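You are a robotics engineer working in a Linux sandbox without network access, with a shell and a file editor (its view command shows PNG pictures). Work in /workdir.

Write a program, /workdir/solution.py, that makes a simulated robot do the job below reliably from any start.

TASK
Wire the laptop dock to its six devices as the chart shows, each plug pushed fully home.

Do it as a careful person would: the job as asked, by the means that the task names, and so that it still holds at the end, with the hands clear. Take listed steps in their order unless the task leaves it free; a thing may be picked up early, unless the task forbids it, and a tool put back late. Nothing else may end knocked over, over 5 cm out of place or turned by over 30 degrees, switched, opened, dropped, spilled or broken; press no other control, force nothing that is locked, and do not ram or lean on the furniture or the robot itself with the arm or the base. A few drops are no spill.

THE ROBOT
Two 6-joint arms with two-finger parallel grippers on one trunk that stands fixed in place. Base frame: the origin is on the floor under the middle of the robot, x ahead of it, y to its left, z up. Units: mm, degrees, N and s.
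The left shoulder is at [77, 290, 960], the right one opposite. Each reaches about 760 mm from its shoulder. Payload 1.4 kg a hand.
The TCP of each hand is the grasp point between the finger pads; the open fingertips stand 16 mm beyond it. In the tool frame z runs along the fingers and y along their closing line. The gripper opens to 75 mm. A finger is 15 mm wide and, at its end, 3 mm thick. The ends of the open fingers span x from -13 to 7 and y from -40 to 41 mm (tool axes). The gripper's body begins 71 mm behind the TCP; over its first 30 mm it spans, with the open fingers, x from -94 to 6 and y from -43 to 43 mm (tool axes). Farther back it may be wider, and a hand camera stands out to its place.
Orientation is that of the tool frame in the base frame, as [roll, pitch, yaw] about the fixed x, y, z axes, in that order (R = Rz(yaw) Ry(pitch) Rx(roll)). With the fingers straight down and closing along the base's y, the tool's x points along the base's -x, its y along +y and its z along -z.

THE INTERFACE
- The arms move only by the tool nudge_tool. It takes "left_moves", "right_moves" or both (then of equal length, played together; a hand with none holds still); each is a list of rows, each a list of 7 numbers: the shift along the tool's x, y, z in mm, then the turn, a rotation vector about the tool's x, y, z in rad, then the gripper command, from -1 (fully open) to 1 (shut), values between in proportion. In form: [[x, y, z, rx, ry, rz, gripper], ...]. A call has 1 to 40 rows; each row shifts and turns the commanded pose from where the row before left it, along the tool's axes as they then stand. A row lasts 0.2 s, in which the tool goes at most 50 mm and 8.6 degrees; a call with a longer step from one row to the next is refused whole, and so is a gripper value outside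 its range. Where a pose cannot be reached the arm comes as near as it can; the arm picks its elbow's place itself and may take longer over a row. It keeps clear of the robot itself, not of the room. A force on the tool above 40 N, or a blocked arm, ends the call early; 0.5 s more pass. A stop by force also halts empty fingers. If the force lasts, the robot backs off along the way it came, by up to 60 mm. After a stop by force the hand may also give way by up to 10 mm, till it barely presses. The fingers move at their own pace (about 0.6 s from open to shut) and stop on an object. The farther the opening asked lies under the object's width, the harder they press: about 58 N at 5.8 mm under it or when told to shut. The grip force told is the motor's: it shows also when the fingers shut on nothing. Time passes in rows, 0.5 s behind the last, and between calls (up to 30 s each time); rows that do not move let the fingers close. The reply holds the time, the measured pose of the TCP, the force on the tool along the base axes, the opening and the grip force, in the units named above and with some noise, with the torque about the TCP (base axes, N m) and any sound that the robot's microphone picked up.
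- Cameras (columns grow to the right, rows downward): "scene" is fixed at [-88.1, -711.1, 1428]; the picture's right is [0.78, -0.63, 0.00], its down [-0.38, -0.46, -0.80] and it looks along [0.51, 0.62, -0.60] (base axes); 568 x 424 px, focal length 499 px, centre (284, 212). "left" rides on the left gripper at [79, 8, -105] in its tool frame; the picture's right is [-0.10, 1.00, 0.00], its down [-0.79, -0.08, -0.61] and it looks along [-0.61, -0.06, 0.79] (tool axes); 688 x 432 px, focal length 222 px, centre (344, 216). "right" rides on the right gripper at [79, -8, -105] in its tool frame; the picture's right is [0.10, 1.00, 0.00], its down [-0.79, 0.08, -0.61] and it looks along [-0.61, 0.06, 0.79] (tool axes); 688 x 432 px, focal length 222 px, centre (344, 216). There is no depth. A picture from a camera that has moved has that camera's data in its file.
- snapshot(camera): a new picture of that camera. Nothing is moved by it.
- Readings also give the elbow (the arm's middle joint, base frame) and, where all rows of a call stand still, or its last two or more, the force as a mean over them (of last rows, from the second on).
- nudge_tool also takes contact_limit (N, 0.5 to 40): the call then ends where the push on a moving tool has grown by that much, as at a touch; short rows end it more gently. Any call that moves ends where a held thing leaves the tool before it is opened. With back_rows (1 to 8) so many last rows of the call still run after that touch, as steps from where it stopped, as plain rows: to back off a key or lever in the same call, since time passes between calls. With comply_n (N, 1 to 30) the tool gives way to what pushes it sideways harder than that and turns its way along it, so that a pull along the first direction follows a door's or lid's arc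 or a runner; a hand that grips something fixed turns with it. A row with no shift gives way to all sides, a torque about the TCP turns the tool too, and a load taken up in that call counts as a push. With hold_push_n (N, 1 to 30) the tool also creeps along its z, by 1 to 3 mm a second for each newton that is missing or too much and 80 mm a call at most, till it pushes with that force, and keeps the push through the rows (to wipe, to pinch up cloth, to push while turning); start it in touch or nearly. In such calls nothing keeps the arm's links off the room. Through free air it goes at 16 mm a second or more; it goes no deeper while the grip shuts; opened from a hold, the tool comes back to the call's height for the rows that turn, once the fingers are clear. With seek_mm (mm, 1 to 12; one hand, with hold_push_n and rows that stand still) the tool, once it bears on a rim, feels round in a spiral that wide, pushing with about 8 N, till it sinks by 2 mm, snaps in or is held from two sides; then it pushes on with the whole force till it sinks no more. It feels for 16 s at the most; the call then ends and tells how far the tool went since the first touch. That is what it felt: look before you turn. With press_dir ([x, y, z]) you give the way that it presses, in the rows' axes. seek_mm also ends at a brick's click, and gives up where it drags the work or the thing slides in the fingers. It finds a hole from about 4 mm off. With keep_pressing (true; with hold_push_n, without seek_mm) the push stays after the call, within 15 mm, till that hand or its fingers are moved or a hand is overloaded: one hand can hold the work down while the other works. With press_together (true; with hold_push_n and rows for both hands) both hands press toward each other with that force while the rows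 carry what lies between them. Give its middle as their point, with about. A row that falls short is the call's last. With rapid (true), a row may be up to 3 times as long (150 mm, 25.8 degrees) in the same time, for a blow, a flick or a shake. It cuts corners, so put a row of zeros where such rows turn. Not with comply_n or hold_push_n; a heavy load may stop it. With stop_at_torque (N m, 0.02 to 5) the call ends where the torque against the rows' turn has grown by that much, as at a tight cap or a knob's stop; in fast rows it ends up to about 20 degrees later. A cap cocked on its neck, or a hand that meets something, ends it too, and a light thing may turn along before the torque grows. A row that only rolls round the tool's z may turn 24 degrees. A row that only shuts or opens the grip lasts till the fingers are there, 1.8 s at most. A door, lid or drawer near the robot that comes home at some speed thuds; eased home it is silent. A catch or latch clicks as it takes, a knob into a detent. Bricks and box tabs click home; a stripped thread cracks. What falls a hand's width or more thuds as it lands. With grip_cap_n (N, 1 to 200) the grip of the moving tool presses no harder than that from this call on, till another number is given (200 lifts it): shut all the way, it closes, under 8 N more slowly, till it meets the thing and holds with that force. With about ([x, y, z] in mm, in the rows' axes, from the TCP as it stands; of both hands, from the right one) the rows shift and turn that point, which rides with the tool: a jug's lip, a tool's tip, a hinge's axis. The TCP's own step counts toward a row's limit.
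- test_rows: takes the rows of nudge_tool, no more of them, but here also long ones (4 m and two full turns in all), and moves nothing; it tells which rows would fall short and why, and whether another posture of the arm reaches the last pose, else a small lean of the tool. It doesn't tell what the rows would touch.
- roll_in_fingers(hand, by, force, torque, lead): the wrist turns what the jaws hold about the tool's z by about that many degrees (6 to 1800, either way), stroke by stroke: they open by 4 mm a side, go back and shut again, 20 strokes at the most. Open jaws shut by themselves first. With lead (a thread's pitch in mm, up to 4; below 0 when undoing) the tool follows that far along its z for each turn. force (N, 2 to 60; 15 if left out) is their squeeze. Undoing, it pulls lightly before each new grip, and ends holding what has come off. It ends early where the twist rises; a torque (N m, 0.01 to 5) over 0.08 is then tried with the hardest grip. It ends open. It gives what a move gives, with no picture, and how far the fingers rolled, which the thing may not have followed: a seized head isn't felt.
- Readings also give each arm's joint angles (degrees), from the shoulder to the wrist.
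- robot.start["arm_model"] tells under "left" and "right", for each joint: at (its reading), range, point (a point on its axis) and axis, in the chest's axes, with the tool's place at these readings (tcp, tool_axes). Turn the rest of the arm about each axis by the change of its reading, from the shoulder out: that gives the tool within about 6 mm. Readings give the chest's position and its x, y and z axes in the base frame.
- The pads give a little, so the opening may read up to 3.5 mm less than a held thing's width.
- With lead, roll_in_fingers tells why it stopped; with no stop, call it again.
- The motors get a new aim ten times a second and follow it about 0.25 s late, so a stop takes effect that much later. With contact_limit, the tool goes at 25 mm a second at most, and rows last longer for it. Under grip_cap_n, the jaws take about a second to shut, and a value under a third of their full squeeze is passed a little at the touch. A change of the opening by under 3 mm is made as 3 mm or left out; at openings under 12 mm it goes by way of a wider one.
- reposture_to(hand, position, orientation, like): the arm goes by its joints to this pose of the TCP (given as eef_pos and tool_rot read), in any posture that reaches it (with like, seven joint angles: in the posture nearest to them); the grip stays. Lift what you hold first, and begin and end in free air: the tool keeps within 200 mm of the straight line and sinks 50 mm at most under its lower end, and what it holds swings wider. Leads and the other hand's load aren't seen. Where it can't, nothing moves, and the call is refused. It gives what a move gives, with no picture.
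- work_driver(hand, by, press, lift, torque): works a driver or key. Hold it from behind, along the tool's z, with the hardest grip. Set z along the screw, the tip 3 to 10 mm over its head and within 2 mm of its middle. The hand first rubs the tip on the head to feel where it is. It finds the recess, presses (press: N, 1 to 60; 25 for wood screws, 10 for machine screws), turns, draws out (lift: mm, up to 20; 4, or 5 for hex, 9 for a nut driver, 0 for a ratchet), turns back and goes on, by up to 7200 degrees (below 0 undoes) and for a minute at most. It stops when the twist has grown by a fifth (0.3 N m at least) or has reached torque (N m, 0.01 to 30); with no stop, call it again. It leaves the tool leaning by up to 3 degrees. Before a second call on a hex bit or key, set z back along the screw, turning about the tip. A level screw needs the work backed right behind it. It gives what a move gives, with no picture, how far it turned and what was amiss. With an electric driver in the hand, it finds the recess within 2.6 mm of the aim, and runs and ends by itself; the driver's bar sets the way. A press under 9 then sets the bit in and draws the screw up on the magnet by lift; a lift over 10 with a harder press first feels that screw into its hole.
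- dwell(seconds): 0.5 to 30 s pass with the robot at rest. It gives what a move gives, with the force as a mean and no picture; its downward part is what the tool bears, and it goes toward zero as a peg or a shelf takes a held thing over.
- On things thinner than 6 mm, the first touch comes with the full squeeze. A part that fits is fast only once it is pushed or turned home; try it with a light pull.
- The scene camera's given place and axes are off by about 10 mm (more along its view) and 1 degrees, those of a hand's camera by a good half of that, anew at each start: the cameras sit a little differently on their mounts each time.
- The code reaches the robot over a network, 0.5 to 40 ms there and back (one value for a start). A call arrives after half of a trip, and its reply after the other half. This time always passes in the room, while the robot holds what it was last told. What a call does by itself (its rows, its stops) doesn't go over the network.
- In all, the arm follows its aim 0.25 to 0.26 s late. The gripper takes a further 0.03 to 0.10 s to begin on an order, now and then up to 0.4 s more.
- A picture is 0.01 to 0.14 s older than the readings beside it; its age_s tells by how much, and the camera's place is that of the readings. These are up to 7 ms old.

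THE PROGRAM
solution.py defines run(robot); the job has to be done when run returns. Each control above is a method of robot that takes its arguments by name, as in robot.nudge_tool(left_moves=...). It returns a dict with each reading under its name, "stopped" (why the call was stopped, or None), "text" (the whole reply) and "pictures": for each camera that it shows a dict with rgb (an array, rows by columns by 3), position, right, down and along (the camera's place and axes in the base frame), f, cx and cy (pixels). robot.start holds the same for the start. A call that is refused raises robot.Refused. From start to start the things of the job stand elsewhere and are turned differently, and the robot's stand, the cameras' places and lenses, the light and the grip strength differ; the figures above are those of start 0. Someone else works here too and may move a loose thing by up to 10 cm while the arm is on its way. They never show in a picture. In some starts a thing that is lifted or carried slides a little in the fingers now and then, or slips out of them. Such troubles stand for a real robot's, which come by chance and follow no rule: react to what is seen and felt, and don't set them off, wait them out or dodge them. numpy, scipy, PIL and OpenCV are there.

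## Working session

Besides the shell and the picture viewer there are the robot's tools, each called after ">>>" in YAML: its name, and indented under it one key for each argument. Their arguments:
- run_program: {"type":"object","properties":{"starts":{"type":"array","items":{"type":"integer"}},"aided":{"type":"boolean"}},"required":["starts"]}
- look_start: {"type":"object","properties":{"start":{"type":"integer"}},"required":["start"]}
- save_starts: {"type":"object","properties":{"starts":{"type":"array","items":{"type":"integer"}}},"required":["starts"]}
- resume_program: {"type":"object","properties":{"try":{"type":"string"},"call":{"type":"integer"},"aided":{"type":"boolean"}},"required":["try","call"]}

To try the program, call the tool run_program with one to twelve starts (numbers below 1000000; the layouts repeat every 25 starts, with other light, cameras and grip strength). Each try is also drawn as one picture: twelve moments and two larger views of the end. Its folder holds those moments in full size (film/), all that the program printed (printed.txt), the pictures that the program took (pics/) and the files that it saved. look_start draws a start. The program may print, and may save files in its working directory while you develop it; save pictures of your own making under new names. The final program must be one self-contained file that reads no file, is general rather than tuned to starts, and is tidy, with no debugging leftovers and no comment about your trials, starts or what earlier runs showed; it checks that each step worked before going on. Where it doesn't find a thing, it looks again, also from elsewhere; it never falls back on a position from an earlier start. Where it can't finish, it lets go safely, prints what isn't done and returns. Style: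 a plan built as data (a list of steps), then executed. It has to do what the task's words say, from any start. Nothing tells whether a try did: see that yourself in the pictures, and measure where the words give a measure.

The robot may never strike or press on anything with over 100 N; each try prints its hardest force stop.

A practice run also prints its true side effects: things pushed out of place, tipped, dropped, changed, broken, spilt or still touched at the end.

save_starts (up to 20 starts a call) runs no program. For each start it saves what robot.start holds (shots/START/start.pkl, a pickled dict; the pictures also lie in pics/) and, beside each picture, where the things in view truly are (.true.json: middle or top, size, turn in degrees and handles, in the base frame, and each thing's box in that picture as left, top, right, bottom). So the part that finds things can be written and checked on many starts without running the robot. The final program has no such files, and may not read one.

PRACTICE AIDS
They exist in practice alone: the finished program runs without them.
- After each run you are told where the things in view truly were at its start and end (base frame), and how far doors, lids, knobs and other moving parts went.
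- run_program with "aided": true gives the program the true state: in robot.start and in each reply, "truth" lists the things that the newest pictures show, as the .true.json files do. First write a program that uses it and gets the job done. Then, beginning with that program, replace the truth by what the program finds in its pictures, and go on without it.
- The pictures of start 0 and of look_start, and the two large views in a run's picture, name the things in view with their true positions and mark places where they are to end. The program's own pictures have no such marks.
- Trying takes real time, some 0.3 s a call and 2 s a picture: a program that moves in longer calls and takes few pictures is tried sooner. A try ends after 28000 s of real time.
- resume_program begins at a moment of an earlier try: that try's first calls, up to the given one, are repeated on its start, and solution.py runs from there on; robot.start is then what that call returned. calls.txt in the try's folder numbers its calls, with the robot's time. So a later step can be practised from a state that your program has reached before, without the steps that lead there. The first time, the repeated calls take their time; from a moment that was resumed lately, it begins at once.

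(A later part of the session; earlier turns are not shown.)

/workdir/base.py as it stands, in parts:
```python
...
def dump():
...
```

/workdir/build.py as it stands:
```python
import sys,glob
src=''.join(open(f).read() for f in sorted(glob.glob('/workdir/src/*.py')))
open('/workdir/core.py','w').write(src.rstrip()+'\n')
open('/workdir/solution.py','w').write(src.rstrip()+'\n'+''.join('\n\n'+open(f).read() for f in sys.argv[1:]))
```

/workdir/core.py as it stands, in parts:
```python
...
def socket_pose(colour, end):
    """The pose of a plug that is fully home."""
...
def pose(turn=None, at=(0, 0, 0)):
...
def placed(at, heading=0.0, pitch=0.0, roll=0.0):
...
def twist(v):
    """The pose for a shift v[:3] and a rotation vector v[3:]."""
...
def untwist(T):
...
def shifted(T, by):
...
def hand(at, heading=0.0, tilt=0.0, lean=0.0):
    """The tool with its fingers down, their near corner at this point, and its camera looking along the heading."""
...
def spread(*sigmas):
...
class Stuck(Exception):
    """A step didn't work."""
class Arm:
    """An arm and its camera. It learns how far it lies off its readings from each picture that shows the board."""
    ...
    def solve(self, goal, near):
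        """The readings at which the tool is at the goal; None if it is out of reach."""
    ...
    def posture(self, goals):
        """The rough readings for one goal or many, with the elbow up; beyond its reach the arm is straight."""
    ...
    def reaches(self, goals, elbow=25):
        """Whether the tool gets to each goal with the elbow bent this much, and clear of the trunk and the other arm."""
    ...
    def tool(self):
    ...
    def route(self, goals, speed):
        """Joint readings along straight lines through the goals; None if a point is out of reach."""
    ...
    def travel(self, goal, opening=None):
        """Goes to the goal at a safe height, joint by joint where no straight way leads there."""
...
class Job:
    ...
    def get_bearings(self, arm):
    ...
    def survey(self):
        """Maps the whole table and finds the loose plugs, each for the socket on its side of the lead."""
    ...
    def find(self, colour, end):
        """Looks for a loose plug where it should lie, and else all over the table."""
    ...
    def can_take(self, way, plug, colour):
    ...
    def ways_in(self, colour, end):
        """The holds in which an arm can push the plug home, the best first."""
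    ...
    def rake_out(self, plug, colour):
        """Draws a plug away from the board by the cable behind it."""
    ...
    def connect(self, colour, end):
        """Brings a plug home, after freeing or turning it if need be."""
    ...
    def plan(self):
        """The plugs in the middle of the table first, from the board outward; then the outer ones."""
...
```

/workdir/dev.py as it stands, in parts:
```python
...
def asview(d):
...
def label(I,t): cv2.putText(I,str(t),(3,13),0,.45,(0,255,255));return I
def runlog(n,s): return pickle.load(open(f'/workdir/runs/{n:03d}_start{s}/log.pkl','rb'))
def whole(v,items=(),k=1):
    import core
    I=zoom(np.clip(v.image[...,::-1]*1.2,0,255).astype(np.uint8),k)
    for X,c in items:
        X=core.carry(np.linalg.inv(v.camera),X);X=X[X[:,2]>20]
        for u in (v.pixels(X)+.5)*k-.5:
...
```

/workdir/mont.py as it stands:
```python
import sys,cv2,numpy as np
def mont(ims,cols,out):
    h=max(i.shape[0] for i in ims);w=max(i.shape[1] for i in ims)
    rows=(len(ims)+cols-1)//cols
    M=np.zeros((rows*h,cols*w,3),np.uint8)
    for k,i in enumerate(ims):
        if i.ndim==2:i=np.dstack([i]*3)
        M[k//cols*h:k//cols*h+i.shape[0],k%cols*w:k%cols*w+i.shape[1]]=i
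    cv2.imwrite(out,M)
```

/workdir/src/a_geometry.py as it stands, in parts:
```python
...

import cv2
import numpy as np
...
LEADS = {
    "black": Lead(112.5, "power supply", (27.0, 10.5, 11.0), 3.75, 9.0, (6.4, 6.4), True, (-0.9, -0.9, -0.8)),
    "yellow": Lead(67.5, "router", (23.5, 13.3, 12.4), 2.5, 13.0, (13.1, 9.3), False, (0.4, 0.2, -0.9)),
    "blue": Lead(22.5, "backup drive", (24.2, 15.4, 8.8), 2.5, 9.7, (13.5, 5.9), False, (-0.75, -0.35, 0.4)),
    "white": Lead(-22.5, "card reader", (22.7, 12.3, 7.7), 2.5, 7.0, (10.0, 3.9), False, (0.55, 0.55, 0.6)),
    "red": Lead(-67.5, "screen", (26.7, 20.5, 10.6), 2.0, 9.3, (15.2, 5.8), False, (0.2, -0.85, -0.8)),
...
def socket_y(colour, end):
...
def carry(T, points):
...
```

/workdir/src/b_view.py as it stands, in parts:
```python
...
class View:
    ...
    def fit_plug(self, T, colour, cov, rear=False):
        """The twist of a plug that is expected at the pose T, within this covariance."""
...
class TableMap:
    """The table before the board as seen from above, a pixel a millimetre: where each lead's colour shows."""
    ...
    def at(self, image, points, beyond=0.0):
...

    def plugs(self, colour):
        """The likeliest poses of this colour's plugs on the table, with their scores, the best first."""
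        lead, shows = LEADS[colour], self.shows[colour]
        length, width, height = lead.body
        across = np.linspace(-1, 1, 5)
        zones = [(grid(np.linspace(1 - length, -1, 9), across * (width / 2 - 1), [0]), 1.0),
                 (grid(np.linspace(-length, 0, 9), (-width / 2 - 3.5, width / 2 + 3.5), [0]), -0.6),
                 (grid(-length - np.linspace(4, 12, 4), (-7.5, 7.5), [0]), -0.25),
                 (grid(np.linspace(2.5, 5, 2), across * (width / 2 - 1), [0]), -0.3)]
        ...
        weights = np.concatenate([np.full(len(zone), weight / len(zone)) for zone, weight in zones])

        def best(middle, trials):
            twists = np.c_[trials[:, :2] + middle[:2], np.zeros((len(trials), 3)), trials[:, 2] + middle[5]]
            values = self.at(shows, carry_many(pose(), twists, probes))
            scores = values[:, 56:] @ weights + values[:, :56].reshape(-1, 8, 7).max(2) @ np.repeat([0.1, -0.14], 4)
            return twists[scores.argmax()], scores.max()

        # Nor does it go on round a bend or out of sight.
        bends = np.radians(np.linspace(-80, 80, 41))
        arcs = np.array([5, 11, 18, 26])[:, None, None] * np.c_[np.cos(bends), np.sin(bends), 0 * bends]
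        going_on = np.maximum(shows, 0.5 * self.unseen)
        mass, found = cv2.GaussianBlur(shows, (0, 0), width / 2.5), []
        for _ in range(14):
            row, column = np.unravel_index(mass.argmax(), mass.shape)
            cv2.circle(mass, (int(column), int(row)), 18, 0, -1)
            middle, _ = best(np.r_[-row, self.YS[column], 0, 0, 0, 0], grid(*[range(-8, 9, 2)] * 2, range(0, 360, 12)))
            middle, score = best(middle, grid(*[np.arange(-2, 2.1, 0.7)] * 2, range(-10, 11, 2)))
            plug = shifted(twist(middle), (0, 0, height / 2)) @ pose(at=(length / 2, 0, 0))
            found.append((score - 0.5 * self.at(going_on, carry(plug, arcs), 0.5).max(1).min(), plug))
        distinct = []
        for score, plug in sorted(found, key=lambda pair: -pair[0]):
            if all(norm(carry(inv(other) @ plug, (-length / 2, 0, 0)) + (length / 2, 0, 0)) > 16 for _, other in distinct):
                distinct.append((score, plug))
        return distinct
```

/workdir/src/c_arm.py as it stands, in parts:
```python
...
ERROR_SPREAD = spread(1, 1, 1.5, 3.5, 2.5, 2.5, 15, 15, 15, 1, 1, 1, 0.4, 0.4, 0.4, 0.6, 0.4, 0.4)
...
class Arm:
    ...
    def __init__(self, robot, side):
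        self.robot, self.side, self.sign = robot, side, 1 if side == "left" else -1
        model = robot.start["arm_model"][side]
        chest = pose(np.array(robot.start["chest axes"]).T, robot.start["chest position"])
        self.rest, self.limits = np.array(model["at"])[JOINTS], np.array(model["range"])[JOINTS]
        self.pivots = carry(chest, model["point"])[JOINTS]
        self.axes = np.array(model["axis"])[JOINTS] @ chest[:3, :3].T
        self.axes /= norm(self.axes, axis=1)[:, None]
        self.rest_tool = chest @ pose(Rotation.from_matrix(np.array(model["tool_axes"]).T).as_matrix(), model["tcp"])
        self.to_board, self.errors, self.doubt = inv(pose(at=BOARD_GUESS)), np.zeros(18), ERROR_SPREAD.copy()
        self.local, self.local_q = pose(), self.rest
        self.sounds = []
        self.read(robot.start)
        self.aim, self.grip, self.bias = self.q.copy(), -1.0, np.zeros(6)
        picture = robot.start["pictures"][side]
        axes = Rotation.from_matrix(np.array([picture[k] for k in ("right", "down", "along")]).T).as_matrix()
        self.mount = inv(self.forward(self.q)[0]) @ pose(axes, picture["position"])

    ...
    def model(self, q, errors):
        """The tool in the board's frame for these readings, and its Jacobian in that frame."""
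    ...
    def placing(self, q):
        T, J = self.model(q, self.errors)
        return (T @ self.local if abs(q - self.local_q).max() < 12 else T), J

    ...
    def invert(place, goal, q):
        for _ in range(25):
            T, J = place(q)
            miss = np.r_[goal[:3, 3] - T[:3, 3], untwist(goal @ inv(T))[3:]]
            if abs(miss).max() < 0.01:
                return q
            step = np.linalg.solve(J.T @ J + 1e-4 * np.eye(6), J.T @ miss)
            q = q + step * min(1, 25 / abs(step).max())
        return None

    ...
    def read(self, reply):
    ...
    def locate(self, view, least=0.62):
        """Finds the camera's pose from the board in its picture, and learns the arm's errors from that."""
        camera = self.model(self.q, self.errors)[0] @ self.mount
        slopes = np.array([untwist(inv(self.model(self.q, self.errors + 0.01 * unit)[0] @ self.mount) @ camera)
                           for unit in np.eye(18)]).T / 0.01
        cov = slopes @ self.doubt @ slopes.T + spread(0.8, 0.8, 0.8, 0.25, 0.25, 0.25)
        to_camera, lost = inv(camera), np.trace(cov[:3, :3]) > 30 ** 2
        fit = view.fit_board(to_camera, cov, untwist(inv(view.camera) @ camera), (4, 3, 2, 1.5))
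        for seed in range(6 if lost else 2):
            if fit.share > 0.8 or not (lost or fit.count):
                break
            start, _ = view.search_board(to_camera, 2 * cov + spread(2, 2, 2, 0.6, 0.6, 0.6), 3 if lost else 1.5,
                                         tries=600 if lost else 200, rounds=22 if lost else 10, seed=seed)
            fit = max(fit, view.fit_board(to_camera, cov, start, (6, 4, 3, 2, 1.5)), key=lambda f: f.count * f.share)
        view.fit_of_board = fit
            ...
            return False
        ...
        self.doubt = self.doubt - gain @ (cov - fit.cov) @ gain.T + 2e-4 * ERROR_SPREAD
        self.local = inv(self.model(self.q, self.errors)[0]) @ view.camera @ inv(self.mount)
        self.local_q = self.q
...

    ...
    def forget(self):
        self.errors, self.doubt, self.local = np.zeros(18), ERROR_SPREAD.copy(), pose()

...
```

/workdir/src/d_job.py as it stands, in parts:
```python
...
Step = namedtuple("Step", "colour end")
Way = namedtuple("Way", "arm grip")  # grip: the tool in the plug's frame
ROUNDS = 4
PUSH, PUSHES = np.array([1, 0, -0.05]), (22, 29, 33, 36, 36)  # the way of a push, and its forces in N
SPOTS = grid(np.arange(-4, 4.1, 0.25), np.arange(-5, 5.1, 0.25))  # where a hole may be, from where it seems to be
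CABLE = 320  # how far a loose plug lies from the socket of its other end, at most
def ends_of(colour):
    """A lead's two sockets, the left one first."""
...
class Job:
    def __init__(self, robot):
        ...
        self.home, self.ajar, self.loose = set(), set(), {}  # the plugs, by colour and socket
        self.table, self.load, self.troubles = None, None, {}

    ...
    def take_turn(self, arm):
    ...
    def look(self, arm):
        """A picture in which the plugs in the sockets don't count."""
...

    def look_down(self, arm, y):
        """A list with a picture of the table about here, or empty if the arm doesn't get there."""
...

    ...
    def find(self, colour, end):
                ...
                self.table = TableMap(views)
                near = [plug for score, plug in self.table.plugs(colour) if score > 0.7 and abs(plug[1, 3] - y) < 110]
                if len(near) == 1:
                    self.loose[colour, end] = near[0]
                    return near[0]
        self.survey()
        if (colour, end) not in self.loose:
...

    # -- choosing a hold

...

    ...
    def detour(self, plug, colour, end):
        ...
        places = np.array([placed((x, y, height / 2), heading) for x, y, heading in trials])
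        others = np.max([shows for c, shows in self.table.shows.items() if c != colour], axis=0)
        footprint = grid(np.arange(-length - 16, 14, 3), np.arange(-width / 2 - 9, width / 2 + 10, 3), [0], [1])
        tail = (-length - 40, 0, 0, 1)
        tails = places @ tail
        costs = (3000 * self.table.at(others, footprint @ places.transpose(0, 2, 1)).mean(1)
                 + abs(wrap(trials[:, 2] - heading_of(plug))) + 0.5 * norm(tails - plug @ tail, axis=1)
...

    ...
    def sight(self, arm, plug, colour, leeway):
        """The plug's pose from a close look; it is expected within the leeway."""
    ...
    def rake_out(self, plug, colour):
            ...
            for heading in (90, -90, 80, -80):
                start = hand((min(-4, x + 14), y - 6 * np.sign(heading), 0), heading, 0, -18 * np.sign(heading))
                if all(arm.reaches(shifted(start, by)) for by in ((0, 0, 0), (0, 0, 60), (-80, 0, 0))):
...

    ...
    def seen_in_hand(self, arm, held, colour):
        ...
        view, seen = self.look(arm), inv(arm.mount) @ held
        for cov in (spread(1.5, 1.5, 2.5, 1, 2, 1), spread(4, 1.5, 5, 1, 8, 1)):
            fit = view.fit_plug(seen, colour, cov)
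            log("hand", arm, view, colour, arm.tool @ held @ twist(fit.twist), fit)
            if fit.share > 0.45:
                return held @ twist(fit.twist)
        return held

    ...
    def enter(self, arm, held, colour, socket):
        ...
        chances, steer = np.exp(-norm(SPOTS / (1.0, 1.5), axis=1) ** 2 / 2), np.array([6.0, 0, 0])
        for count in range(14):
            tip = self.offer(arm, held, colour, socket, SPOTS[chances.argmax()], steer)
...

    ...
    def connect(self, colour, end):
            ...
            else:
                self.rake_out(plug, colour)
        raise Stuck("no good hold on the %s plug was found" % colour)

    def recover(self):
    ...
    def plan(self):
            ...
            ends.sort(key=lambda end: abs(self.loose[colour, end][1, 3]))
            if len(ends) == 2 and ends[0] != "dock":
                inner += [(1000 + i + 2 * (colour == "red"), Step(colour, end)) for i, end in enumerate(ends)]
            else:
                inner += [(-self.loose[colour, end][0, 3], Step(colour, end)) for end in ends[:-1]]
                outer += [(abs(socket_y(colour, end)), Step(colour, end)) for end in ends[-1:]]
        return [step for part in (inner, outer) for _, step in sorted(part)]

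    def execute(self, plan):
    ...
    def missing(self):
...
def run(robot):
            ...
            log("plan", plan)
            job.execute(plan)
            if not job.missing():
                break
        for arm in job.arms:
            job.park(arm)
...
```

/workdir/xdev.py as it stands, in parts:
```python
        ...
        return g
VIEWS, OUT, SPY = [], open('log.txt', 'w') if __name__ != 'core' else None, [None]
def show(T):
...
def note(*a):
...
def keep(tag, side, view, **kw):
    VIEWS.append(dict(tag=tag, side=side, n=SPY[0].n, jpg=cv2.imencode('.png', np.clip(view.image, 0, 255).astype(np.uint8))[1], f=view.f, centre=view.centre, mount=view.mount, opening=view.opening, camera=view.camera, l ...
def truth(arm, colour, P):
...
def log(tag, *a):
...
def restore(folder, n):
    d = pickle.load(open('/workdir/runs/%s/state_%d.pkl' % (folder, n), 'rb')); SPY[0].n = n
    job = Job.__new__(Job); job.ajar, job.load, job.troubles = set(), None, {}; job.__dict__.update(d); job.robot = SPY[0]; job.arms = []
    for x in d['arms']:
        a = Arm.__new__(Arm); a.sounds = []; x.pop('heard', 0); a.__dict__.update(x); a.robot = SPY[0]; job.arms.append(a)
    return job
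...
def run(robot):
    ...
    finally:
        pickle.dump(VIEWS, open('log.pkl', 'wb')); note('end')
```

View /workdir/v/a.png

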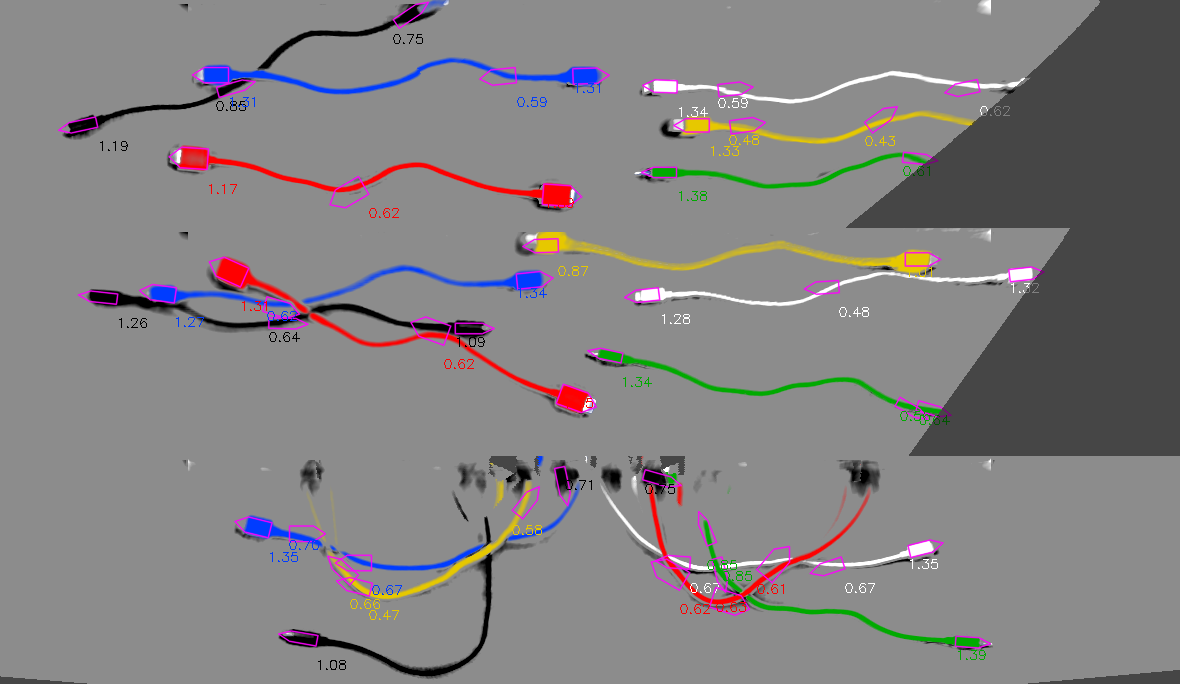

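```bash
cd /workdir; cat > s15.py <<'E'
from dev import *
from core import *
def load(folder,n):
    d=pickle.load(open('/workdir/runs/%s/state_%d.pkl'%(folder,n),'rb'));job=Job.__new__(Job);job.__dict__.update(d);job.arms=[]
    for x in d['arms']:
        a=Arm.__new__(Arm);a.__dict__.update(x);job.arms.append(a)
    return job
if __name__=='__main__':
    J=load('017_start2',418);A=J.arms[0];print(A.limits.T)
    P=placed((-67.4,343.4,4.4),77.5);g=hand((-22.2,0,-4.4),0,30);S=socket_pose('blue','backup drive')
    raised=shifted(P,(0,0,50))@pose(at=(-10,0,0))
    for T in (P,raised,shifted(S,(-65,0,25))): print(A.posture(T@g),A.solve(T@g,A.posture(T@g)))
    A.q=A.solve(P@g,A.posture(P@g));print(np.array(A.route([raised@g,shifted(S,(-65,0,25))@g],22)))
    J=load('017_start2',541)
    for c,e in (('blue','dock'),('white','dock'),('yellow','dock')):
        w=J.ways_in(c,e)[0];T=shifted(socket_pose(c,e)@w.grip,(-5,0,45));print(w.arm.side,w.arm.posture(T),w.arm.solve(T,w.arm.posture(T)))
E
python3 s15.py; tail -12 runs/017_start2/log.txt | cut -c1-160; tail -4 runs/017_start2/calls.txt | cut -c1-300
```

```text
[[-148.  -88.    2.  -88.    2. -118.]
 [ 173.  118.  175.   88.  178.  118.]]
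[  7.58  47.36  92.71  39.11 120.05  85.93] [  7.47  46.66  92.3   39.14 120.42  85.81]
[  8.95  41.52  90.14  48.31 120.11  87.5 ] [  8.83  40.81  89.76  48.32 120.48  87.38]
[ 21.76  31.37 110.03  12.43 100.84  20.68] [ 21.81  30.78 109.74  12.02 101.07  20.64]
[[  7.93  44.56  91.71  42.1  120.44  86.33]
 [  8.38  42.61  90.87  45.16 120.46  86.85]
 [  8.83  40.81  89.76  48.32 120.48  87.38]
 [ 10.19  39.21  92.68  44.06 120.16  81.5 ]
 [ 11.51  37.74  95.4   39.91 119.58  75.61]
 [ 12.77  36.4   97.91  35.9  118.74  69.75]
 [ 13.98  35.21 100.2   32.09 117.63  63.94]
 [ 15.14  34.15 102.26  28.51 116.27  58.2 ]
 [ 16.24  33.24 104.08  25.19 114.68  52.54]
 [ 17.29  32.48 105.66  22.15 112.86  46.98]
 [ 18.29  31.86 106.99  19.43 110.84  41.53]
 [ 19.23  31.38 108.07  17.05 108.62  36.17]
 [ 20.14  31.04 108.88  15.01 106.24  30.91]
 [ 20.99  30.84 109.44  13.33 103.72  25.74]
 [ 21.81  30.78 109.73  12.02 101.07  20.64]]
right [ 34.8   53.02  65.36  36.12 105.52  32.6 ] [ 34.63  52.67  64.25  36.55 105.34  32.5 ]
right [ 30.32  47.02  76.41  29.93 103.57  28.41] [ 30.16  46.67  75.38  30.33 103.4   28.32]
left [ 31.81  51.26  69.98  34.8  105.64  29.77] [ 31.79  50.27  69.78  34.29 105.86  29.66]
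    ~~~~~~~~~~~^^
  File "solution.py", line 1150, in inspect
    arm = self.over_socket(colour, end).arm
          ~~~~~~~~~~~~~~~~^^^^^^^^^^^^^
  File "solution.py", line 1129, in over_socket
    way.arm.travel(shifted(socket_pose(colour, end) @ way.grip, (-5, 0, 45)), opening=LEADS[colour].body[1] + 10)
    ~~~~~~~~~~~~~~^^^^^^^^^^^^^^^^^^^^^^^^^^^^^^^^^^^^^^^^^^^^^^^^^^^^^^^^^^^^^^^^^^^^^^^^^^^^^^^^^^^^^^^^^^^^^^^
  File "solution.py", line 708, in travel
    raise Stuck("the %s arm finds no way there" % self.side)
<run_path>.Stuck: the right arm finds no way there

[591 947s] end
588 944.8 s nudge_tool
589 944.8 s snapshot
590 946.8 s nudge_tool
591 946.8 s snapshot
```

```bash
cd /workdir; python3 - <<'E'
p='src/c_arm.py';s=open(p).read()
s=s.replace("self.local, self.local_q = pose(), self.rest","self.local, self.local_q = np.zeros(6), self.rest")
s=s.replace('''        T, J = self.model(q, self.errors)
        return (T @ self.local if abs(q - self.local_q).max() < 12 else T), J''','''        """As the model, but near the posture of the last picture with what that picture showed besides."""
        T, J = self.model(q, self.errors)
        return T @ twist(self.local * np.clip(2 - abs(q - self.local_q).max() / 10, 0, 1)), J''')
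s=s.replace("self.local = inv(self.model(self.q, self.errors)[0]) @ view.camera @ inv(self.mount)","self.local = untwist(inv(self.model(self.q, self.errors)[0]) @ view.camera @ inv(self.mount))")
s=s.replace("np.zeros(18), ERROR_SPREAD.copy(), pose()","np.zeros(18), ERROR_SPREAD.copy(), np.zeros(6)")
s=s.replace("if abs(miss).max() < 0.01:","if abs(miss).max() < 0.02:")
open(p,'w').write(s)
p='src/b_view.py';s=open(p).read()
s=s.replace('''        # Nor does it go on round a bend or out of sight.''','''        # Nor does it go on round a bend, under another lead or out of sight.''')
s=s.replace('''going_on = np.maximum(shows, 0.5 * self.unseen)''','''going_on = np.max([shows, 0.5 * self.unseen, 0.7 * self.others(colour)], axis=0)''')
s=s.replace('''    def plugs(self, colour):''','''    def others(self, colour):
        return np.max([shows for c, shows in self.shows.items() if c != colour], axis=0)

    def plugs(self, colour):''')
open(p,'w').write(s)
p='src/d_job.py';s=open(p).read()
s=s.replace('''        others = np.max([shows for c, shows in self.table.shows.items() if c != colour], axis=0)
''','').replace("self.table.at(others, footprint","self.table.at(self.table.others(colour), footprint")
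s=s.replace('''                near = [plug for score, plug in self.table.plugs(colour) if score > 0.7 and abs(plug[1, 3] - y) < 110]
                if len(near) == 1:
                    self.loose[colour, end] = near[0]
                    return near[0]
''','''                for score, plug in self.table.plugs(colour):
                    if score > 0.92 and abs(plug[1, 3] - y) < 120:
                        self.loose[colour, end] = plug
                        return plug
''')
s=s.replace('''        for cov in (spread(1.5, 1.5, 2.5, 1, 2, 1), spread(4, 1.5, 5, 1, 8, 1)):
            fit = view.fit_plug(seen, colour, cov)
            log("hand", arm, view, colour, arm.tool @ held @ twist(fit.twist), fit)
            if fit.share > 0.45:
''','''        for cov in (spread(1.5, 0.8, 2.5, 1, 2, 1), spread(3, 1.5, 5, 1, 6, 1)):
            fit = view.fit_plug(seen, colour, cov, rear=colour == "black")
            log("hand", arm, view, colour, arm.tool @ held @ twist(fit.twist), fit)
            if fit.share > 0.4:
''')
s=s.replace("for count in range(14):","for count in range(8):")
open(p,'w').write(s)
p='xdev.py';s=open(p).read()
s=s.replace("a.__dict__.update(x); a.robot","a.__dict__.update(x); a.local = untwist(a.local) if a.local.ndim == 2 else a.local; a.robot")
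open(p,'w').write(s)
E
python3 build.py; python3 s13.py | cut -c1-110 | sed -n '1,3p;6p;13p;18p'; python3 t5.py | cut -c1-330; python3 - <<'E'
import json,glob
for s in range(25):
    T=json.load(open(sorted(glob.glob(f'/workdir/shots/{s}/pics/*scene*.true.json'))[0]));T=T['things'] if isinstance(T,dict) else T
    if s==0: print([t['name'] for t in T]); print([t for t in T if 'dock' in t['name']][:1])
E
```

```text
s1      bla 0.75/0.57 yel 0.48/0.43 blu 1.31/0.59 whi 0.62/0.59 red 1.17/0.62 gre 0.61/0.34 2.2
s2      bla 1.03/0.74 yel 1.25/0.45 blu 1.29/0.57 whi 1.36/0.53 red 1.33/0.60 gre 1.34/0.35 2.2
s3      bla 1.00/0.70 yel 1.03/0.47 blu 1.00/0.53 whi 1.19/0.61 red 1.36/0.61 gre 1.35/0.67 2.1
s6      bla 1.09/0.63 yel 0.71/0.53 blu 1.14/0.56 whi 1.28/0.48 red 1.31/0.59 gre 0.64/0.56 1.9
17/86   bla 1.08/0.69 yel 1.36/0.52 blu 1.37/0.63 whi 1.34/0.54 red 1.36/0.61 gre 1.34/0.35 2.2
17/430  bla 1.08/0.63 yel   - /0.44 blu 1.35/0.66 whi 1.35/0.67 red   - /0.60 gre 1.39/0.85 2.2
1 [504. -83.] bla:l30/-12 blu:l30 whi:r30 gre:r30 yel(-125,-96,90):r5(-140,-12,30) yel:r30 red(-196,20,-94):l5(-140,44,-45) red(-157,408,86):l5(-170,336,75) blu:l30 whi(-90,-367,102):r5/180(-60,-367,60) gre:r30 bla:l30 2.6
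2 [540. -40.] blu:l30 whi:r30 gre:r30 bla:l30 yel(-113,-49,90):r5(-80,59,45) yel:r30 red(-121,9,-86):l5(-80,33,-45) red(-143,396,94):l5(-160,228,90) blu:l30 whi:r30 gre:r30 bla:l30 2.4
3 [ 551. -188.] blu(-11,-23,-70):RAKE gre:r30 whi:r30 bla:l30 yel(-110,-69,90):r5(-90,171,45) yel:r30 red:r21/12 red(-151,423,90):l5(-190,375,90) blu:l21/-6 whi:r30 gre:r30 bla:l30 2.5
4 [556. -92.] blu:l30 whi:r30 bla:l30 gre:r30 yel(-140,-68,98):r5(-120,4,45) yel:r30 red(-189,29,-94):l5(-140,53,-45) red(-157,415,82):l5(-170,283,75) blu(-15,397,84):RAKE whi:r30 gre:r30 bla:l30 2.5
5 [ 456. -127.] whi:r30 blu:l30 bla:l30 gre:r30 yel:r30 yel:r30 red(-120,-42,-104):r5/180(-110,-114,-75) red(-18,336,74):RAKE blu:l30 whi:r30/6 gre:r30 bla:l30 2.2
6 [ 502. -139.] blu:l30 whi:r30 bla:l30 gre:r30 yel(-18,55,92):RAKE yel:r30/6 red(-174,5,-110):r5/180(-100,17,-45) red(-38,369,66):l5(-130,345,75) blu:l30 whi:r30 gre:r30 bla:l30 2.3
7 [501. -72.] whi(-6,87,90):RAKE blu:l30 bla:l30 gre:r30 yel(-77,-70,104):r5(-70,86,45) yel:r30 red(-130,24,-90):l5(-80,48,-45) red(-112,410,88):l5/180(-190,278,90) blu:l21/-6 whi(-19,-304,-88):RAKE gre:r30 bla:l30 2.9
8 [458. -89.] whi:r30 gre:r30 blu:l30 bla:l30 yel(-131,-59,94):r5(-80,-11,30) yel:r30 red(-154,12,-90):l5(-110,48,-45) red(-138,399,84):l5(-170,351,90) blu:l30 whi:r30 gre:r30 bla:l30 2.5
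10 [554.  18.] blu:l30 whi:r30 bla:l30 gre:r30 yel(-51,-110,78):r5(-120,-38,45) yel(-18,-478,-76):r5(-190,-238,-75) red(-106,16,-86):l5(-110,-32,-45) red:l30 blu:l21 whi:r30/6 gre:r30 bla:l30 2.3
17 [559. -31.] blu:r21/6 whi:r30 bla:l30 gre:r30 yel(-142,-99,102):r5(-130,-3,45) yel:r30 red(-112,67,-90):l5(-120,19,-45) red(-98,454,88):l5(-190,214,90) blu:l30 whi:r30 gre:r30 bla:l21/-6 2.3
21 [455. -23.] blu:l30 whi:r30 bla:l30 gre:r30 yel(-56,45,80):r5(-70,-15,30) yel:r30 red(-102,25,-104):l5(-70,85,-30) red:l30/-12 blu:l30 whi:r30 gre:r30 bla:l30 2.0
24 [ 506. -133.] whi(-8,-45,78):RAKE blu:r30 gre:r30 bla:l30 yel(-101,-40,92):r5(-110,56,30) yel:r30 red:r30/6 red(-115,473,98):l5(-170,365,90) blu:l21/-6 whi:r30 gre:r30 bla:l21/-6 2.4
['black lead', 'black plug', 'black plug', 'yellow lead', 'yellow plug', 'yellow plug', 'blue lead', 'blue plug', 'blue plug', 'white lead', 'white plug', 'white plug', 'red lead', 'red plug', 'red plug', 'green lead']
[]
```

```bash
cd /workdir; cat > e13.py <<'E'
def experiment(robot):
    job = Job(robot)
    for arm in job.arms: job.get_bearings(arm)
    job.survey(); plan = job.plan(); log('plan', plan)
    for colour, end in plan:
        plug = job.loose[colour, end]
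        if plug[0, 3] > -28 and not any(job.can_take(w, plug, colour) for w in job.ways_in(colour, end)):
            try:
                job.connect(colour, end) if 0 else None
                plug = job.find(colour, end); log('connect', colour, end, plug, None)
                job.rake_out(plug, colour)
                log('after', job.find(colour, end))
            except Stuck as t: log('stuck', t)
E
python3 build.py xdev.py e13.py
```

```text
(no output)
```

>>> run_program:
  starts: [7,1,3,6]
  aided: true

```text
start 7: the program ran to its end; ended at 131 s after 85 calls; force stops 0; side effects: none; picture: runs/018_start7/film.png
truly, at the start (base frame, mm): black lead middle [340.0, 217.0, 743.0]; black plug middle [318.0, 403.0, 745.0], turned 7.0 degrees; black plug middle [361.0, 33.0, 745.0], turned -173.0 degrees; yellow lead middle [434.0, -343.0, 743.0]; yellow plug middle [429.0, -153.0, 746.0], turned 10.0 degrees; yellow plug middle [403.0, -529.0, 746.0], turned 168.0 degrees; blue lead middle [445.0, 87.0, 743.0]; blue plug middle [417.0, 271.0, 744.0], turned 9.0 degrees; blue plug middle [462.0, -98.0, 744.0], turned -179.0 degrees; white lead middle [494.0, -188.0, 743.0]; white plug middle [500.0, -1.0, 744.0], turned 1.0 degrees; white plug middle [486.0, -375.0, 744.0], turned 179.0 degrees; red lead middle [384.0, 137.0, 743.0]; red plug middle [393.0, 323.0, 745.0], turned -3.0 degrees; red plug middle [375.0, -49.0, 745.0], turned 177.0 degrees; green lead middle [330.0, -311.0, 743.0]
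truly, at the end (base frame, mm): black lead middle [340.0, 217.0, 743.0]; black plug middle [318.0, 403.0, 745.0], turned 7.0 degrees; black plug middle [361.0, 33.0, 745.0], turned -173.0 degrees; yellow lead middle [427.0, -342.0, 743.0]; yellow plug middle [429.0, -154.0, 746.0], turned 10.0 degrees; yellow plug middle [403.0, -529.0, 746.0], turned 168.0 degrees; blue lead middle [436.0, 86.0, 743.0]; blue plug middle [417.0, 271.0, 744.0], turned 9.0 degrees; blue plug middle [440.0, -99.0, 744.0], turned -174.0 degrees; white lead middle [447.0, -188.0, 743.0]; white plug middle [461.0, 0.0, 744.0], turned -9.0 degrees; white plug middle [444.0, -371.0, 744.0], turned -161.0 degrees; red lead middle [384.0, 137.0, 743.0]; red plug middle [393.0, 323.0, 745.0], turned -3.0 degrees; red plug middle [375.0, -49.0, 745.0], turned 177.0 degrees; green lead middle [330.0, -311.0, 743.0]

start 1: the program ran to its end; ended at 80 s after 54 calls; force stops 0; side effects: none; picture: runs/018_start1/film.png
truly, at the start (base frame, mm): black lead middle [439.0, 255.0, 743.0]; black plug middle [380.0, 431.0, 745.0], turned 18.0 degrees; black plug middle [497.0, 78.0, 745.0], turned -162.0 degrees; yellow lead middle [379.0, -366.0, 743.0]; yellow plug middle [379.0, -177.0, 746.0], turned 0.0 degrees; yellow plug middle [379.0, -556.0, 746.0], turned -180.0 degrees; blue lead middle [431.0, 110.0, 743.0]; blue plug middle [431.0, 297.0, 745.0], turned 0.0 degrees; blue plug middle [430.0, -77.0, 744.0], turned 180.0 degrees; white lead middle [420.0, -338.0, 743.0]; white plug middle [419.0, -151.0, 744.0], turned 0.0 degrees; white plug middle [421.0, -525.0, 744.0], turned -180.0 degrees; red lead middle [329.0, 136.0, 743.0]; red plug middle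 [348.0, 321.0, 745.0], turned -6.0 degrees; red plug middle [310.0, -49.0, 745.0], turned 174.0 degrees; green lead middle [334.0, -335.0, 743.0]
truly, at the end (base frame, mm): black lead middle [439.0, 254.0, 743.0]; black plug middle [380.0, 431.0, 745.0], turned 18.0 degrees; black plug middle [498.0, 77.0, 745.0], turned -164.0 degrees; yellow lead middle [379.0, -366.0, 743.0]; yellow plug middle [379.0, -177.0, 746.0], turned 0.0 degrees; yellow plug middle [379.0, -556.0, 746.0], turned -180.0 degrees; blue lead middle [425.0, 110.0, 743.0]; blue plug middle [431.0, 296.0, 745.0], turned -1.0 degrees; blue plug middle [430.0, -77.0, 744.0], turned 180.0 degrees; white lead middle [420.0, -338.0, 743.0]; white plug middle [419.0, -151.0, 744.0], turned 0.0 degrees; white plug middle [421.0, -525.0, 744.0], turned -180.0 degrees; red lead middle [329.0, 136.0, 743.0]; red plug middle [348.0, 321.0, 745.0], turned -6.0 degrees; red plug middle [310.0, -49.0, 745.0], turned 174.0 degrees; green lead middle [334.0, -335.0, 743.0]

start 3: the program ran to its end; ended at 71 s after 45 calls; force stops 0; side effects: none; picture: runs/018_start3/film.png
truly, at the start (base frame, mm): black lead middle [431.0, 98.0, 744.0]; black plug middle [473.0, 281.0, 745.0], turned -11.0 degrees; black plug middle [372.0, -78.0, 745.0], turned 159.0 degrees; yellow lead middle [462.0, -441.0, 746.0]; yellow plug middle [444.0, -255.0, 746.0], turned 5.0 degrees; yellow plug middle [480.0, -627.0, 746.0], turned -177.0 degrees; blue lead middle [509.0, -11.0, 743.0]; blue plug middle [480.0, 174.0, 744.0], turned 9.0 degrees; blue plug middle [538.0, -196.0, 744.0], turned -171.0 degrees; white lead middle [460.0, -382.0, 744.0]; white plug middle [460.0, -197.0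, 744.0], turned 0.0 degrees; white plug middle [447.0, -565.0, 744.0], turned 174.0 degrees; red lead middle [409.0, 48.0, 743.0]; red plug middle [405.0, 233.0, 745.0], turned 1.0 degrees; red plug middle [413.0, -138.0, 745.0], turned -179.0 degrees; green lead middle [469.0, -491.0, 747.0]
truly, at the end (base frame, mm): black lead middle [431.0, 98.0, 744.0]; black plug middle [473.0, 281.0, 745.0], turned -11.0 degrees; black plug middle [372.0, -78.0, 745.0], turned 159.0 degrees; yellow lead middle [462.0, -441.0, 746.0]; yellow plug middle [444.0, -255.0, 746.0], turned 5.0 degrees; yellow plug middle [480.0, -627.0, 746.0], turned -177.0 degrees; blue lead middle [491.0, -13.0, 743.0]; blue plug middle [480.0, 174.0, 744.0], turned 9.0 degrees; blue plug middle [480.0, -197.0, 744.0], turned -176.0 degrees; white lead middle [460.0, -382.0, 744.0]; white plug middle [460.0, -197.0, 744.0], turned 0.0 degrees; white plug middle [447.0, -565.0, 744.0], turned 174.0 degrees; red lead middle [409.0, 48.0, 743.0]; red plug middle [405.0, 233.0, 745.0], turned 1.0 degrees; red plug middle [413.0, -138.0, 745.0], turned -179.0 degrees; green lead middle [469.0, -491.0, 747.0]

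start 6: the program ran to its end; ended at 84 s after 54 calls; force stops 0; side effects: none; picture: runs/018_start6/film.png
truly, at the start (base frame, mm): black lead middle [418.0, 172.0, 748.0]; black plug middle [438.0, 356.0, 746.0], turned -5.0 degrees; black plug middle [406.0, -15.0, 745.0], turned 176.0 degrees; yellow lead middle [481.0, -270.0, 743.0]; yellow plug middle [490.0, -81.0, 746.0], turned -3.0 degrees; yellow plug middle [472.0, -460.0, 746.0], turned 177.0 degrees; blue lead middle [448.0, 114.0, 743.0]; blue plug middle [439.0, 302.0, 744.0], turned 3.0 degrees; blue plug middle [454.0, -72.0, 744.0], turned -178.0 degrees; white lead middle [447.0, -377.0, 743.0]; white plug middle [439.0, -190.0, 744.0], turned 3.0 degrees; white plug middle [459.0, -563.0, 744.0], turned -176.0 degrees; red lead middle [396.0, 57.0, 743.0]; red plug middle [462.0, 230.0, 746.0], turned -22.0 degrees; red plug middle [333.0, -117.0, 745.0], turned 160.0 degrees; green lead middle [347.0, -331.0, 743.0]
truly, at the end (base frame, mm): black lead middle [418.0, 172.0, 748.0]; black plug middle [438.0, 356.0, 746.0], turned -5.0 degrees; black plug middle [406.0, -15.0, 745.0], turned 176.0 degrees; yellow lead middle [465.0, -270.0, 743.0]; yellow plug middle [442.0, -81.0, 746.0], turned 5.0 degrees; yellow plug middle [472.0, -460.0, 746.0], turned 178.0 degrees; blue lead middle [446.0, 115.0, 743.0]; blue plug middle [439.0, 302.0, 744.0], turned 3.0 degrees; blue plug middle [426.0, -67.0, 744.0], turned 165.0 degrees; white lead middle [447.0, -377.0, 743.0]; white plug middle [439.0, -190.0, 744.0], turned 3.0 degrees; white plug middle [459.0, -563.0, 744.0], turned -176.0 degrees; red lead middle [396.0, 57.0, 743.0]; red plug middle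 [462.0, 230.0, 746.0], turned -22.0 degrees; red plug middle [333.0, -117.0, 745.0], turned 160.0 degrees; green lead middle [347.0, -331.0, 743.0]
```

```bash
cd /workdir; for s in 7 1 3 6; do ls -l --time-style=+%T runs/018_start$s/{solution.py,log.txt} | cut -c30- | tr '\n' ' '; echo; grep -v "plan\|survey" runs/018_start$s/log.txt | cut -c1-130; done; python3 - <<'E'
from dev import *
ims=[]
for s in (1,7):
    L=runlog(18,s);S=[d for d in L if d['tag']=='survey'];d=S[4]
    ims.append(whole(asview(d))[100:400,60:620])
cv2.imwrite('v/a.png',np.hstack(ims))
E
```

```text
6 22:49:00 runs/018_start7/log.txt 2 22:46:38 runs/018_start7/solution.py 
[34 48s] connect white dock (-7.2 88.4 3.9 | r0.0 p0.0 y90.0) None
[40 61s] rake [ 3.8 -2.1  4. ] [ 0.8 -1.3  1.2]
[54 81s] after (-42.9 89.3 3.9 | r0.0 p0.0 y80.0)
[65 96s] connect white card reader (-17.1 -298.2 3.9 | r0.0 p0.0 y-86.0) None
[71 110s] rake [4.7 1.9 0.7] [-2.7 -0.2  1.4]
[85 130s] after (-56.6 -298.4 3.9 | r0.0 p0.0 y-68.0)
[85 130s] end
1 22:48:00 runs/018_start1/log.txt 2 22:46:38 runs/018_start1/solution.py 
[34 47s] connect black dock (-5.3 172.2 5.5 | r0.0 p0.0 y-50.0) None
[40 60s] rake [-0.2 -0.9  2.6] [-4.8  1.9  4.2]
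[54 80s] after (-10.5 146.4 5.5 | r0.0 p0.0 y-74.0)
[54 80s] end
6 22:47:50 runs/018_start3/log.txt 2 22:46:38 runs/018_start3/solution.py 
[34 49s] connect blue dock (-13.7 -23.3 4.4 | r0.0 p0.0 y-76.0) None
[40 62s] rake [3.2 1.9 0.6] [0.7 1.2 0.2]
[45 71s] after (-76.1 -24.7 4.4 | r0.0 p0.0 y-86.0)
[45 71s] end
8 22:48:04 runs/018_start6/log.txt 2 22:46:38 runs/018_start6/solution.py 
[34 50s] connect yellow router (-19.0 53.5 6.2 | r0.0 p0.0 y94.0) None
[40 62s] rake [3.5 0.7 1.1] [ 0.7 -0.5  0.3]
[54 84s] after (-62.7 50.8 6.2 | r0.0 p0.0 y94.0)
[54 84s] end
```

View /workdir/v/a.png

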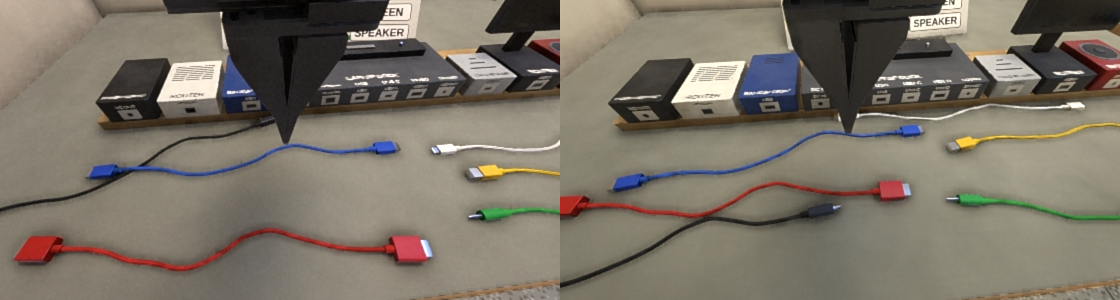

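```bash
cd /workdir; df -h . | tail -1; du -sh runs; python3 - <<'E'
p='src/b_view.py';s=open(p).read()
s=s.replace("self.at(going_on, carry(plug, arcs), 0.5)","self.at(going_on, np.minimum(carry(plug, arcs), (-1, np.inf, 0)), 0.5)")
open(p,'w').write(s)
p='src/d_job.py';s=open(p).read()
a=s.index('    def look_down(');b=s.index('    # -- choosing a hold')
s=s[:a]+'''    def look_down(self, arm, x, y):
        """A list with a picture of the table about here, or empty if the arm doesn't get there."""
        poses = (hand((np.clip(x - back, -150, -70), y + more * arm.sign, z), 0, tilt)
                 for more in (0, 50, -50, 100, -100)
                 for back, tilt, z in ((30, 5, 130), (65, 5, 130), (65, 15, 145), (100, 25, 170)))
        goal = next((T for T in poses if arm.reaches(T)), None)
        if goal is None:
            return []
        self.take_turn(arm)
        arm.travel(goal, opening=0)
        return [self.look(arm)]

    def survey(self):
        """Maps the whole table, each time from other places, and pairs the loose plugs with their sockets."""
        places, self.surveys = SURVEYS[self.surveys % len(SURVEYS)], self.surveys + 1
        arms = sorted(self.arms, key=lambda arm: arm.tool[2, 3])
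        self.table = TableMap([view for arm in arms for x, y in places for view in self.look_down(arm, x, y * arm.sign)])
        self.loose = {}
        for colour in LEADS:
            ends = [end for end in ends_of(colour) if (colour, end) not in self.home | self.ajar]
            plugs = [plug for score, plug in self.table.plugs(colour)[:len(ends)] if score > 0.65]
            if len(plugs) == 1:
                ends.sort(key=lambda end: abs(socket_y(colour, end) - plugs[0][1, 3]))
            self.loose.update(zip([(colour, end) for end in ends], sorted(plugs, key=lambda plug: -plug[1, 3])))

    def arms_for(self, y):
        return sorted(self.arms, key=lambda arm: -arm.sign * carry(inv(arm.to_board), (0, y, 0))[1])

    def find(self, colour, end):
        """Looks for a loose plug where it should lie, and else all over the table."""
        if (colour, end) in self.loose:
            x, y, _ = self.loose[colour, end][:3, 3]
            for other in ends_of(colour):
                if (colour, other) in self.home:
                    y = socket_y(colour, other) + np.clip(y - socket_y(colour, other), -CABLE, CABLE)
            views = self.look_down(self.arms_for(y)[0], x, y)
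            if views:
                self.table = TableMap(views)
                for score, plug in self.table.plugs(colour):
                    off = norm(plug[:2, 3] - (x, y))
                    if off < 140 and score > (0.65 if off < 30 else 0.92):
                        self.loose[colour, end] = plug
                        return plug
        self.survey()
        if (colour, end) not in self.loose:
            raise Stuck("a %s plug isn't in sight" % colour)
        return self.loose[colour, end]

'''+s[b:]
s=s.replace('''ROUNDS = 4
''','''ROUNDS = 4
SURVEYS = (((-120, 130), (-120, 390)), ((-60, 40), (-120, 230), (-60, 330), (-120, 470)))  # to each side
''')
s=s.replace("self.table, self.load, self.troubles = None, None, {}","self.table, self.surveys, self.load, self.troubles = None, 0, None, {}")
s=s.replace("start = hand((min(-4, x + 14), y","start = hand((min(-4, x + 35), y")
s=s.replace('''                self.rake_out(plug, colour)
        raise''','''                self.rake_out(plug, colour)
                self.loose[colour, end] = shifted(plug, (-35, 0, 0))
        raise''')
s=s.replace('''            if len(ends) == 2 and ends[0] != "dock":''','''            if (colour, "dock") in self.loose and ends[0] != "dock":''')
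s=s.replace('''                inner += [(-self.loose[colour, end][0, 3], Step(colour, end)) for end in ends[:-1]]
                outer += [(abs(socket_y(colour, end)), Step(colour, end)) for end in ends[-1:]]
''','''                inner += [(-self.loose[colour, end][0, 3], Step(colour, end)) for end in ends if end == "dock"]
                outer += [(abs(socket_y(colour, end)), Step(colour, end)) for end in ends if end != "dock"]
''')
s=s.replace('''            job.execute(plan)
            if not job.missing():
                break
''','''            job.execute(plan)
            if not job.missing():
                break
''')
open(p,'w').write(s)
p='xdev.py';s=open(p).read()
s=s.replace("    VIEWS.append(dict(","    pickle.dump(dict(").replace("cv2.imencode('.png', np.clip(view.image, 0, 255).astype(np.uint8))[1]","cv2.imencode('.jpg', np.clip(view.image, 0, 255).astype(np.uint8), [cv2.IMWRITE_JPEG_QUALITY, 96, cv2.IMWRITE_JPEG_SAMPLING_FACTOR, cv2.IMWRITE_JPEG_SAMPLING_FACTOR_444])[1]").replace("located=view.located, **kw))","located=view.located, **kw), VIEWS)")
s=s.replace("VIEWS, OUT, SPY = [], ","VIEWS, OUT, SPY = open('log.pkl', 'wb'), ").replace("pickle.dump(VIEWS, open('log.pkl', 'wb')); note('end')","VIEWS.close(); note('end')")
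s=s.replace("job.ajar, job.load, job.troubles = set(), None, {};","job.ajar, job.load, job.troubles, job.surveys = set(), None, {}, 0;")
open(p,'w').write(s)
p='dev.py';s=open(p).read()
s=s.replace("def runlog(n,s): return pickle.load(open(f'/workdir/runs/{n:03d}_start{s}/log.pkl','rb'))",'''def runlog(n,s):
    f=open(f'/workdir/runs/{n:03d}_start{s}/log.pkl','rb');L=[]
    while True:
        try: x=pickle.load(f)
        except Exception: return L
        L+=x if isinstance(x,list) else [x]''')
open(p,'w').write(s)
E
sed -i 's/^import cv2$/import cv2/' src/a_geometry.py; python3 build.py xdev.py; python3 -c "import cv2;print(cv2.IMWRITE_JPEG_SAMPLING_FACTOR_444)"; python3 t5.py | cut -c1-200 | head -2
```

```text
/dev/vda        252G  2.4G   79G   3% /
753M	runs
1118481
1 [504. -83.] bla:l30/-12 blu:l30 whi:r30 gre:r30 yel(-125,-96,90):r5(-140,-12,30) yel:r30 red(-196,20,-94):l5(-140,44,-45) red(-157,408,86):l5(-170,336,75) blu:l30 whi(-90,-367,102):r5/180(-60,-367,6
2 [540. -40.] blu:l30 whi:r30 gre:r30 bla:l30 yel(-113,-49,90):r5(-80,59,45) yel:r30 red(-121,9,-86):l5(-80,33,-45) red(-143,396,94):l5(-160,228,90) blu:l30 whi:r30 gre:r30 bla:l30 2.5
```

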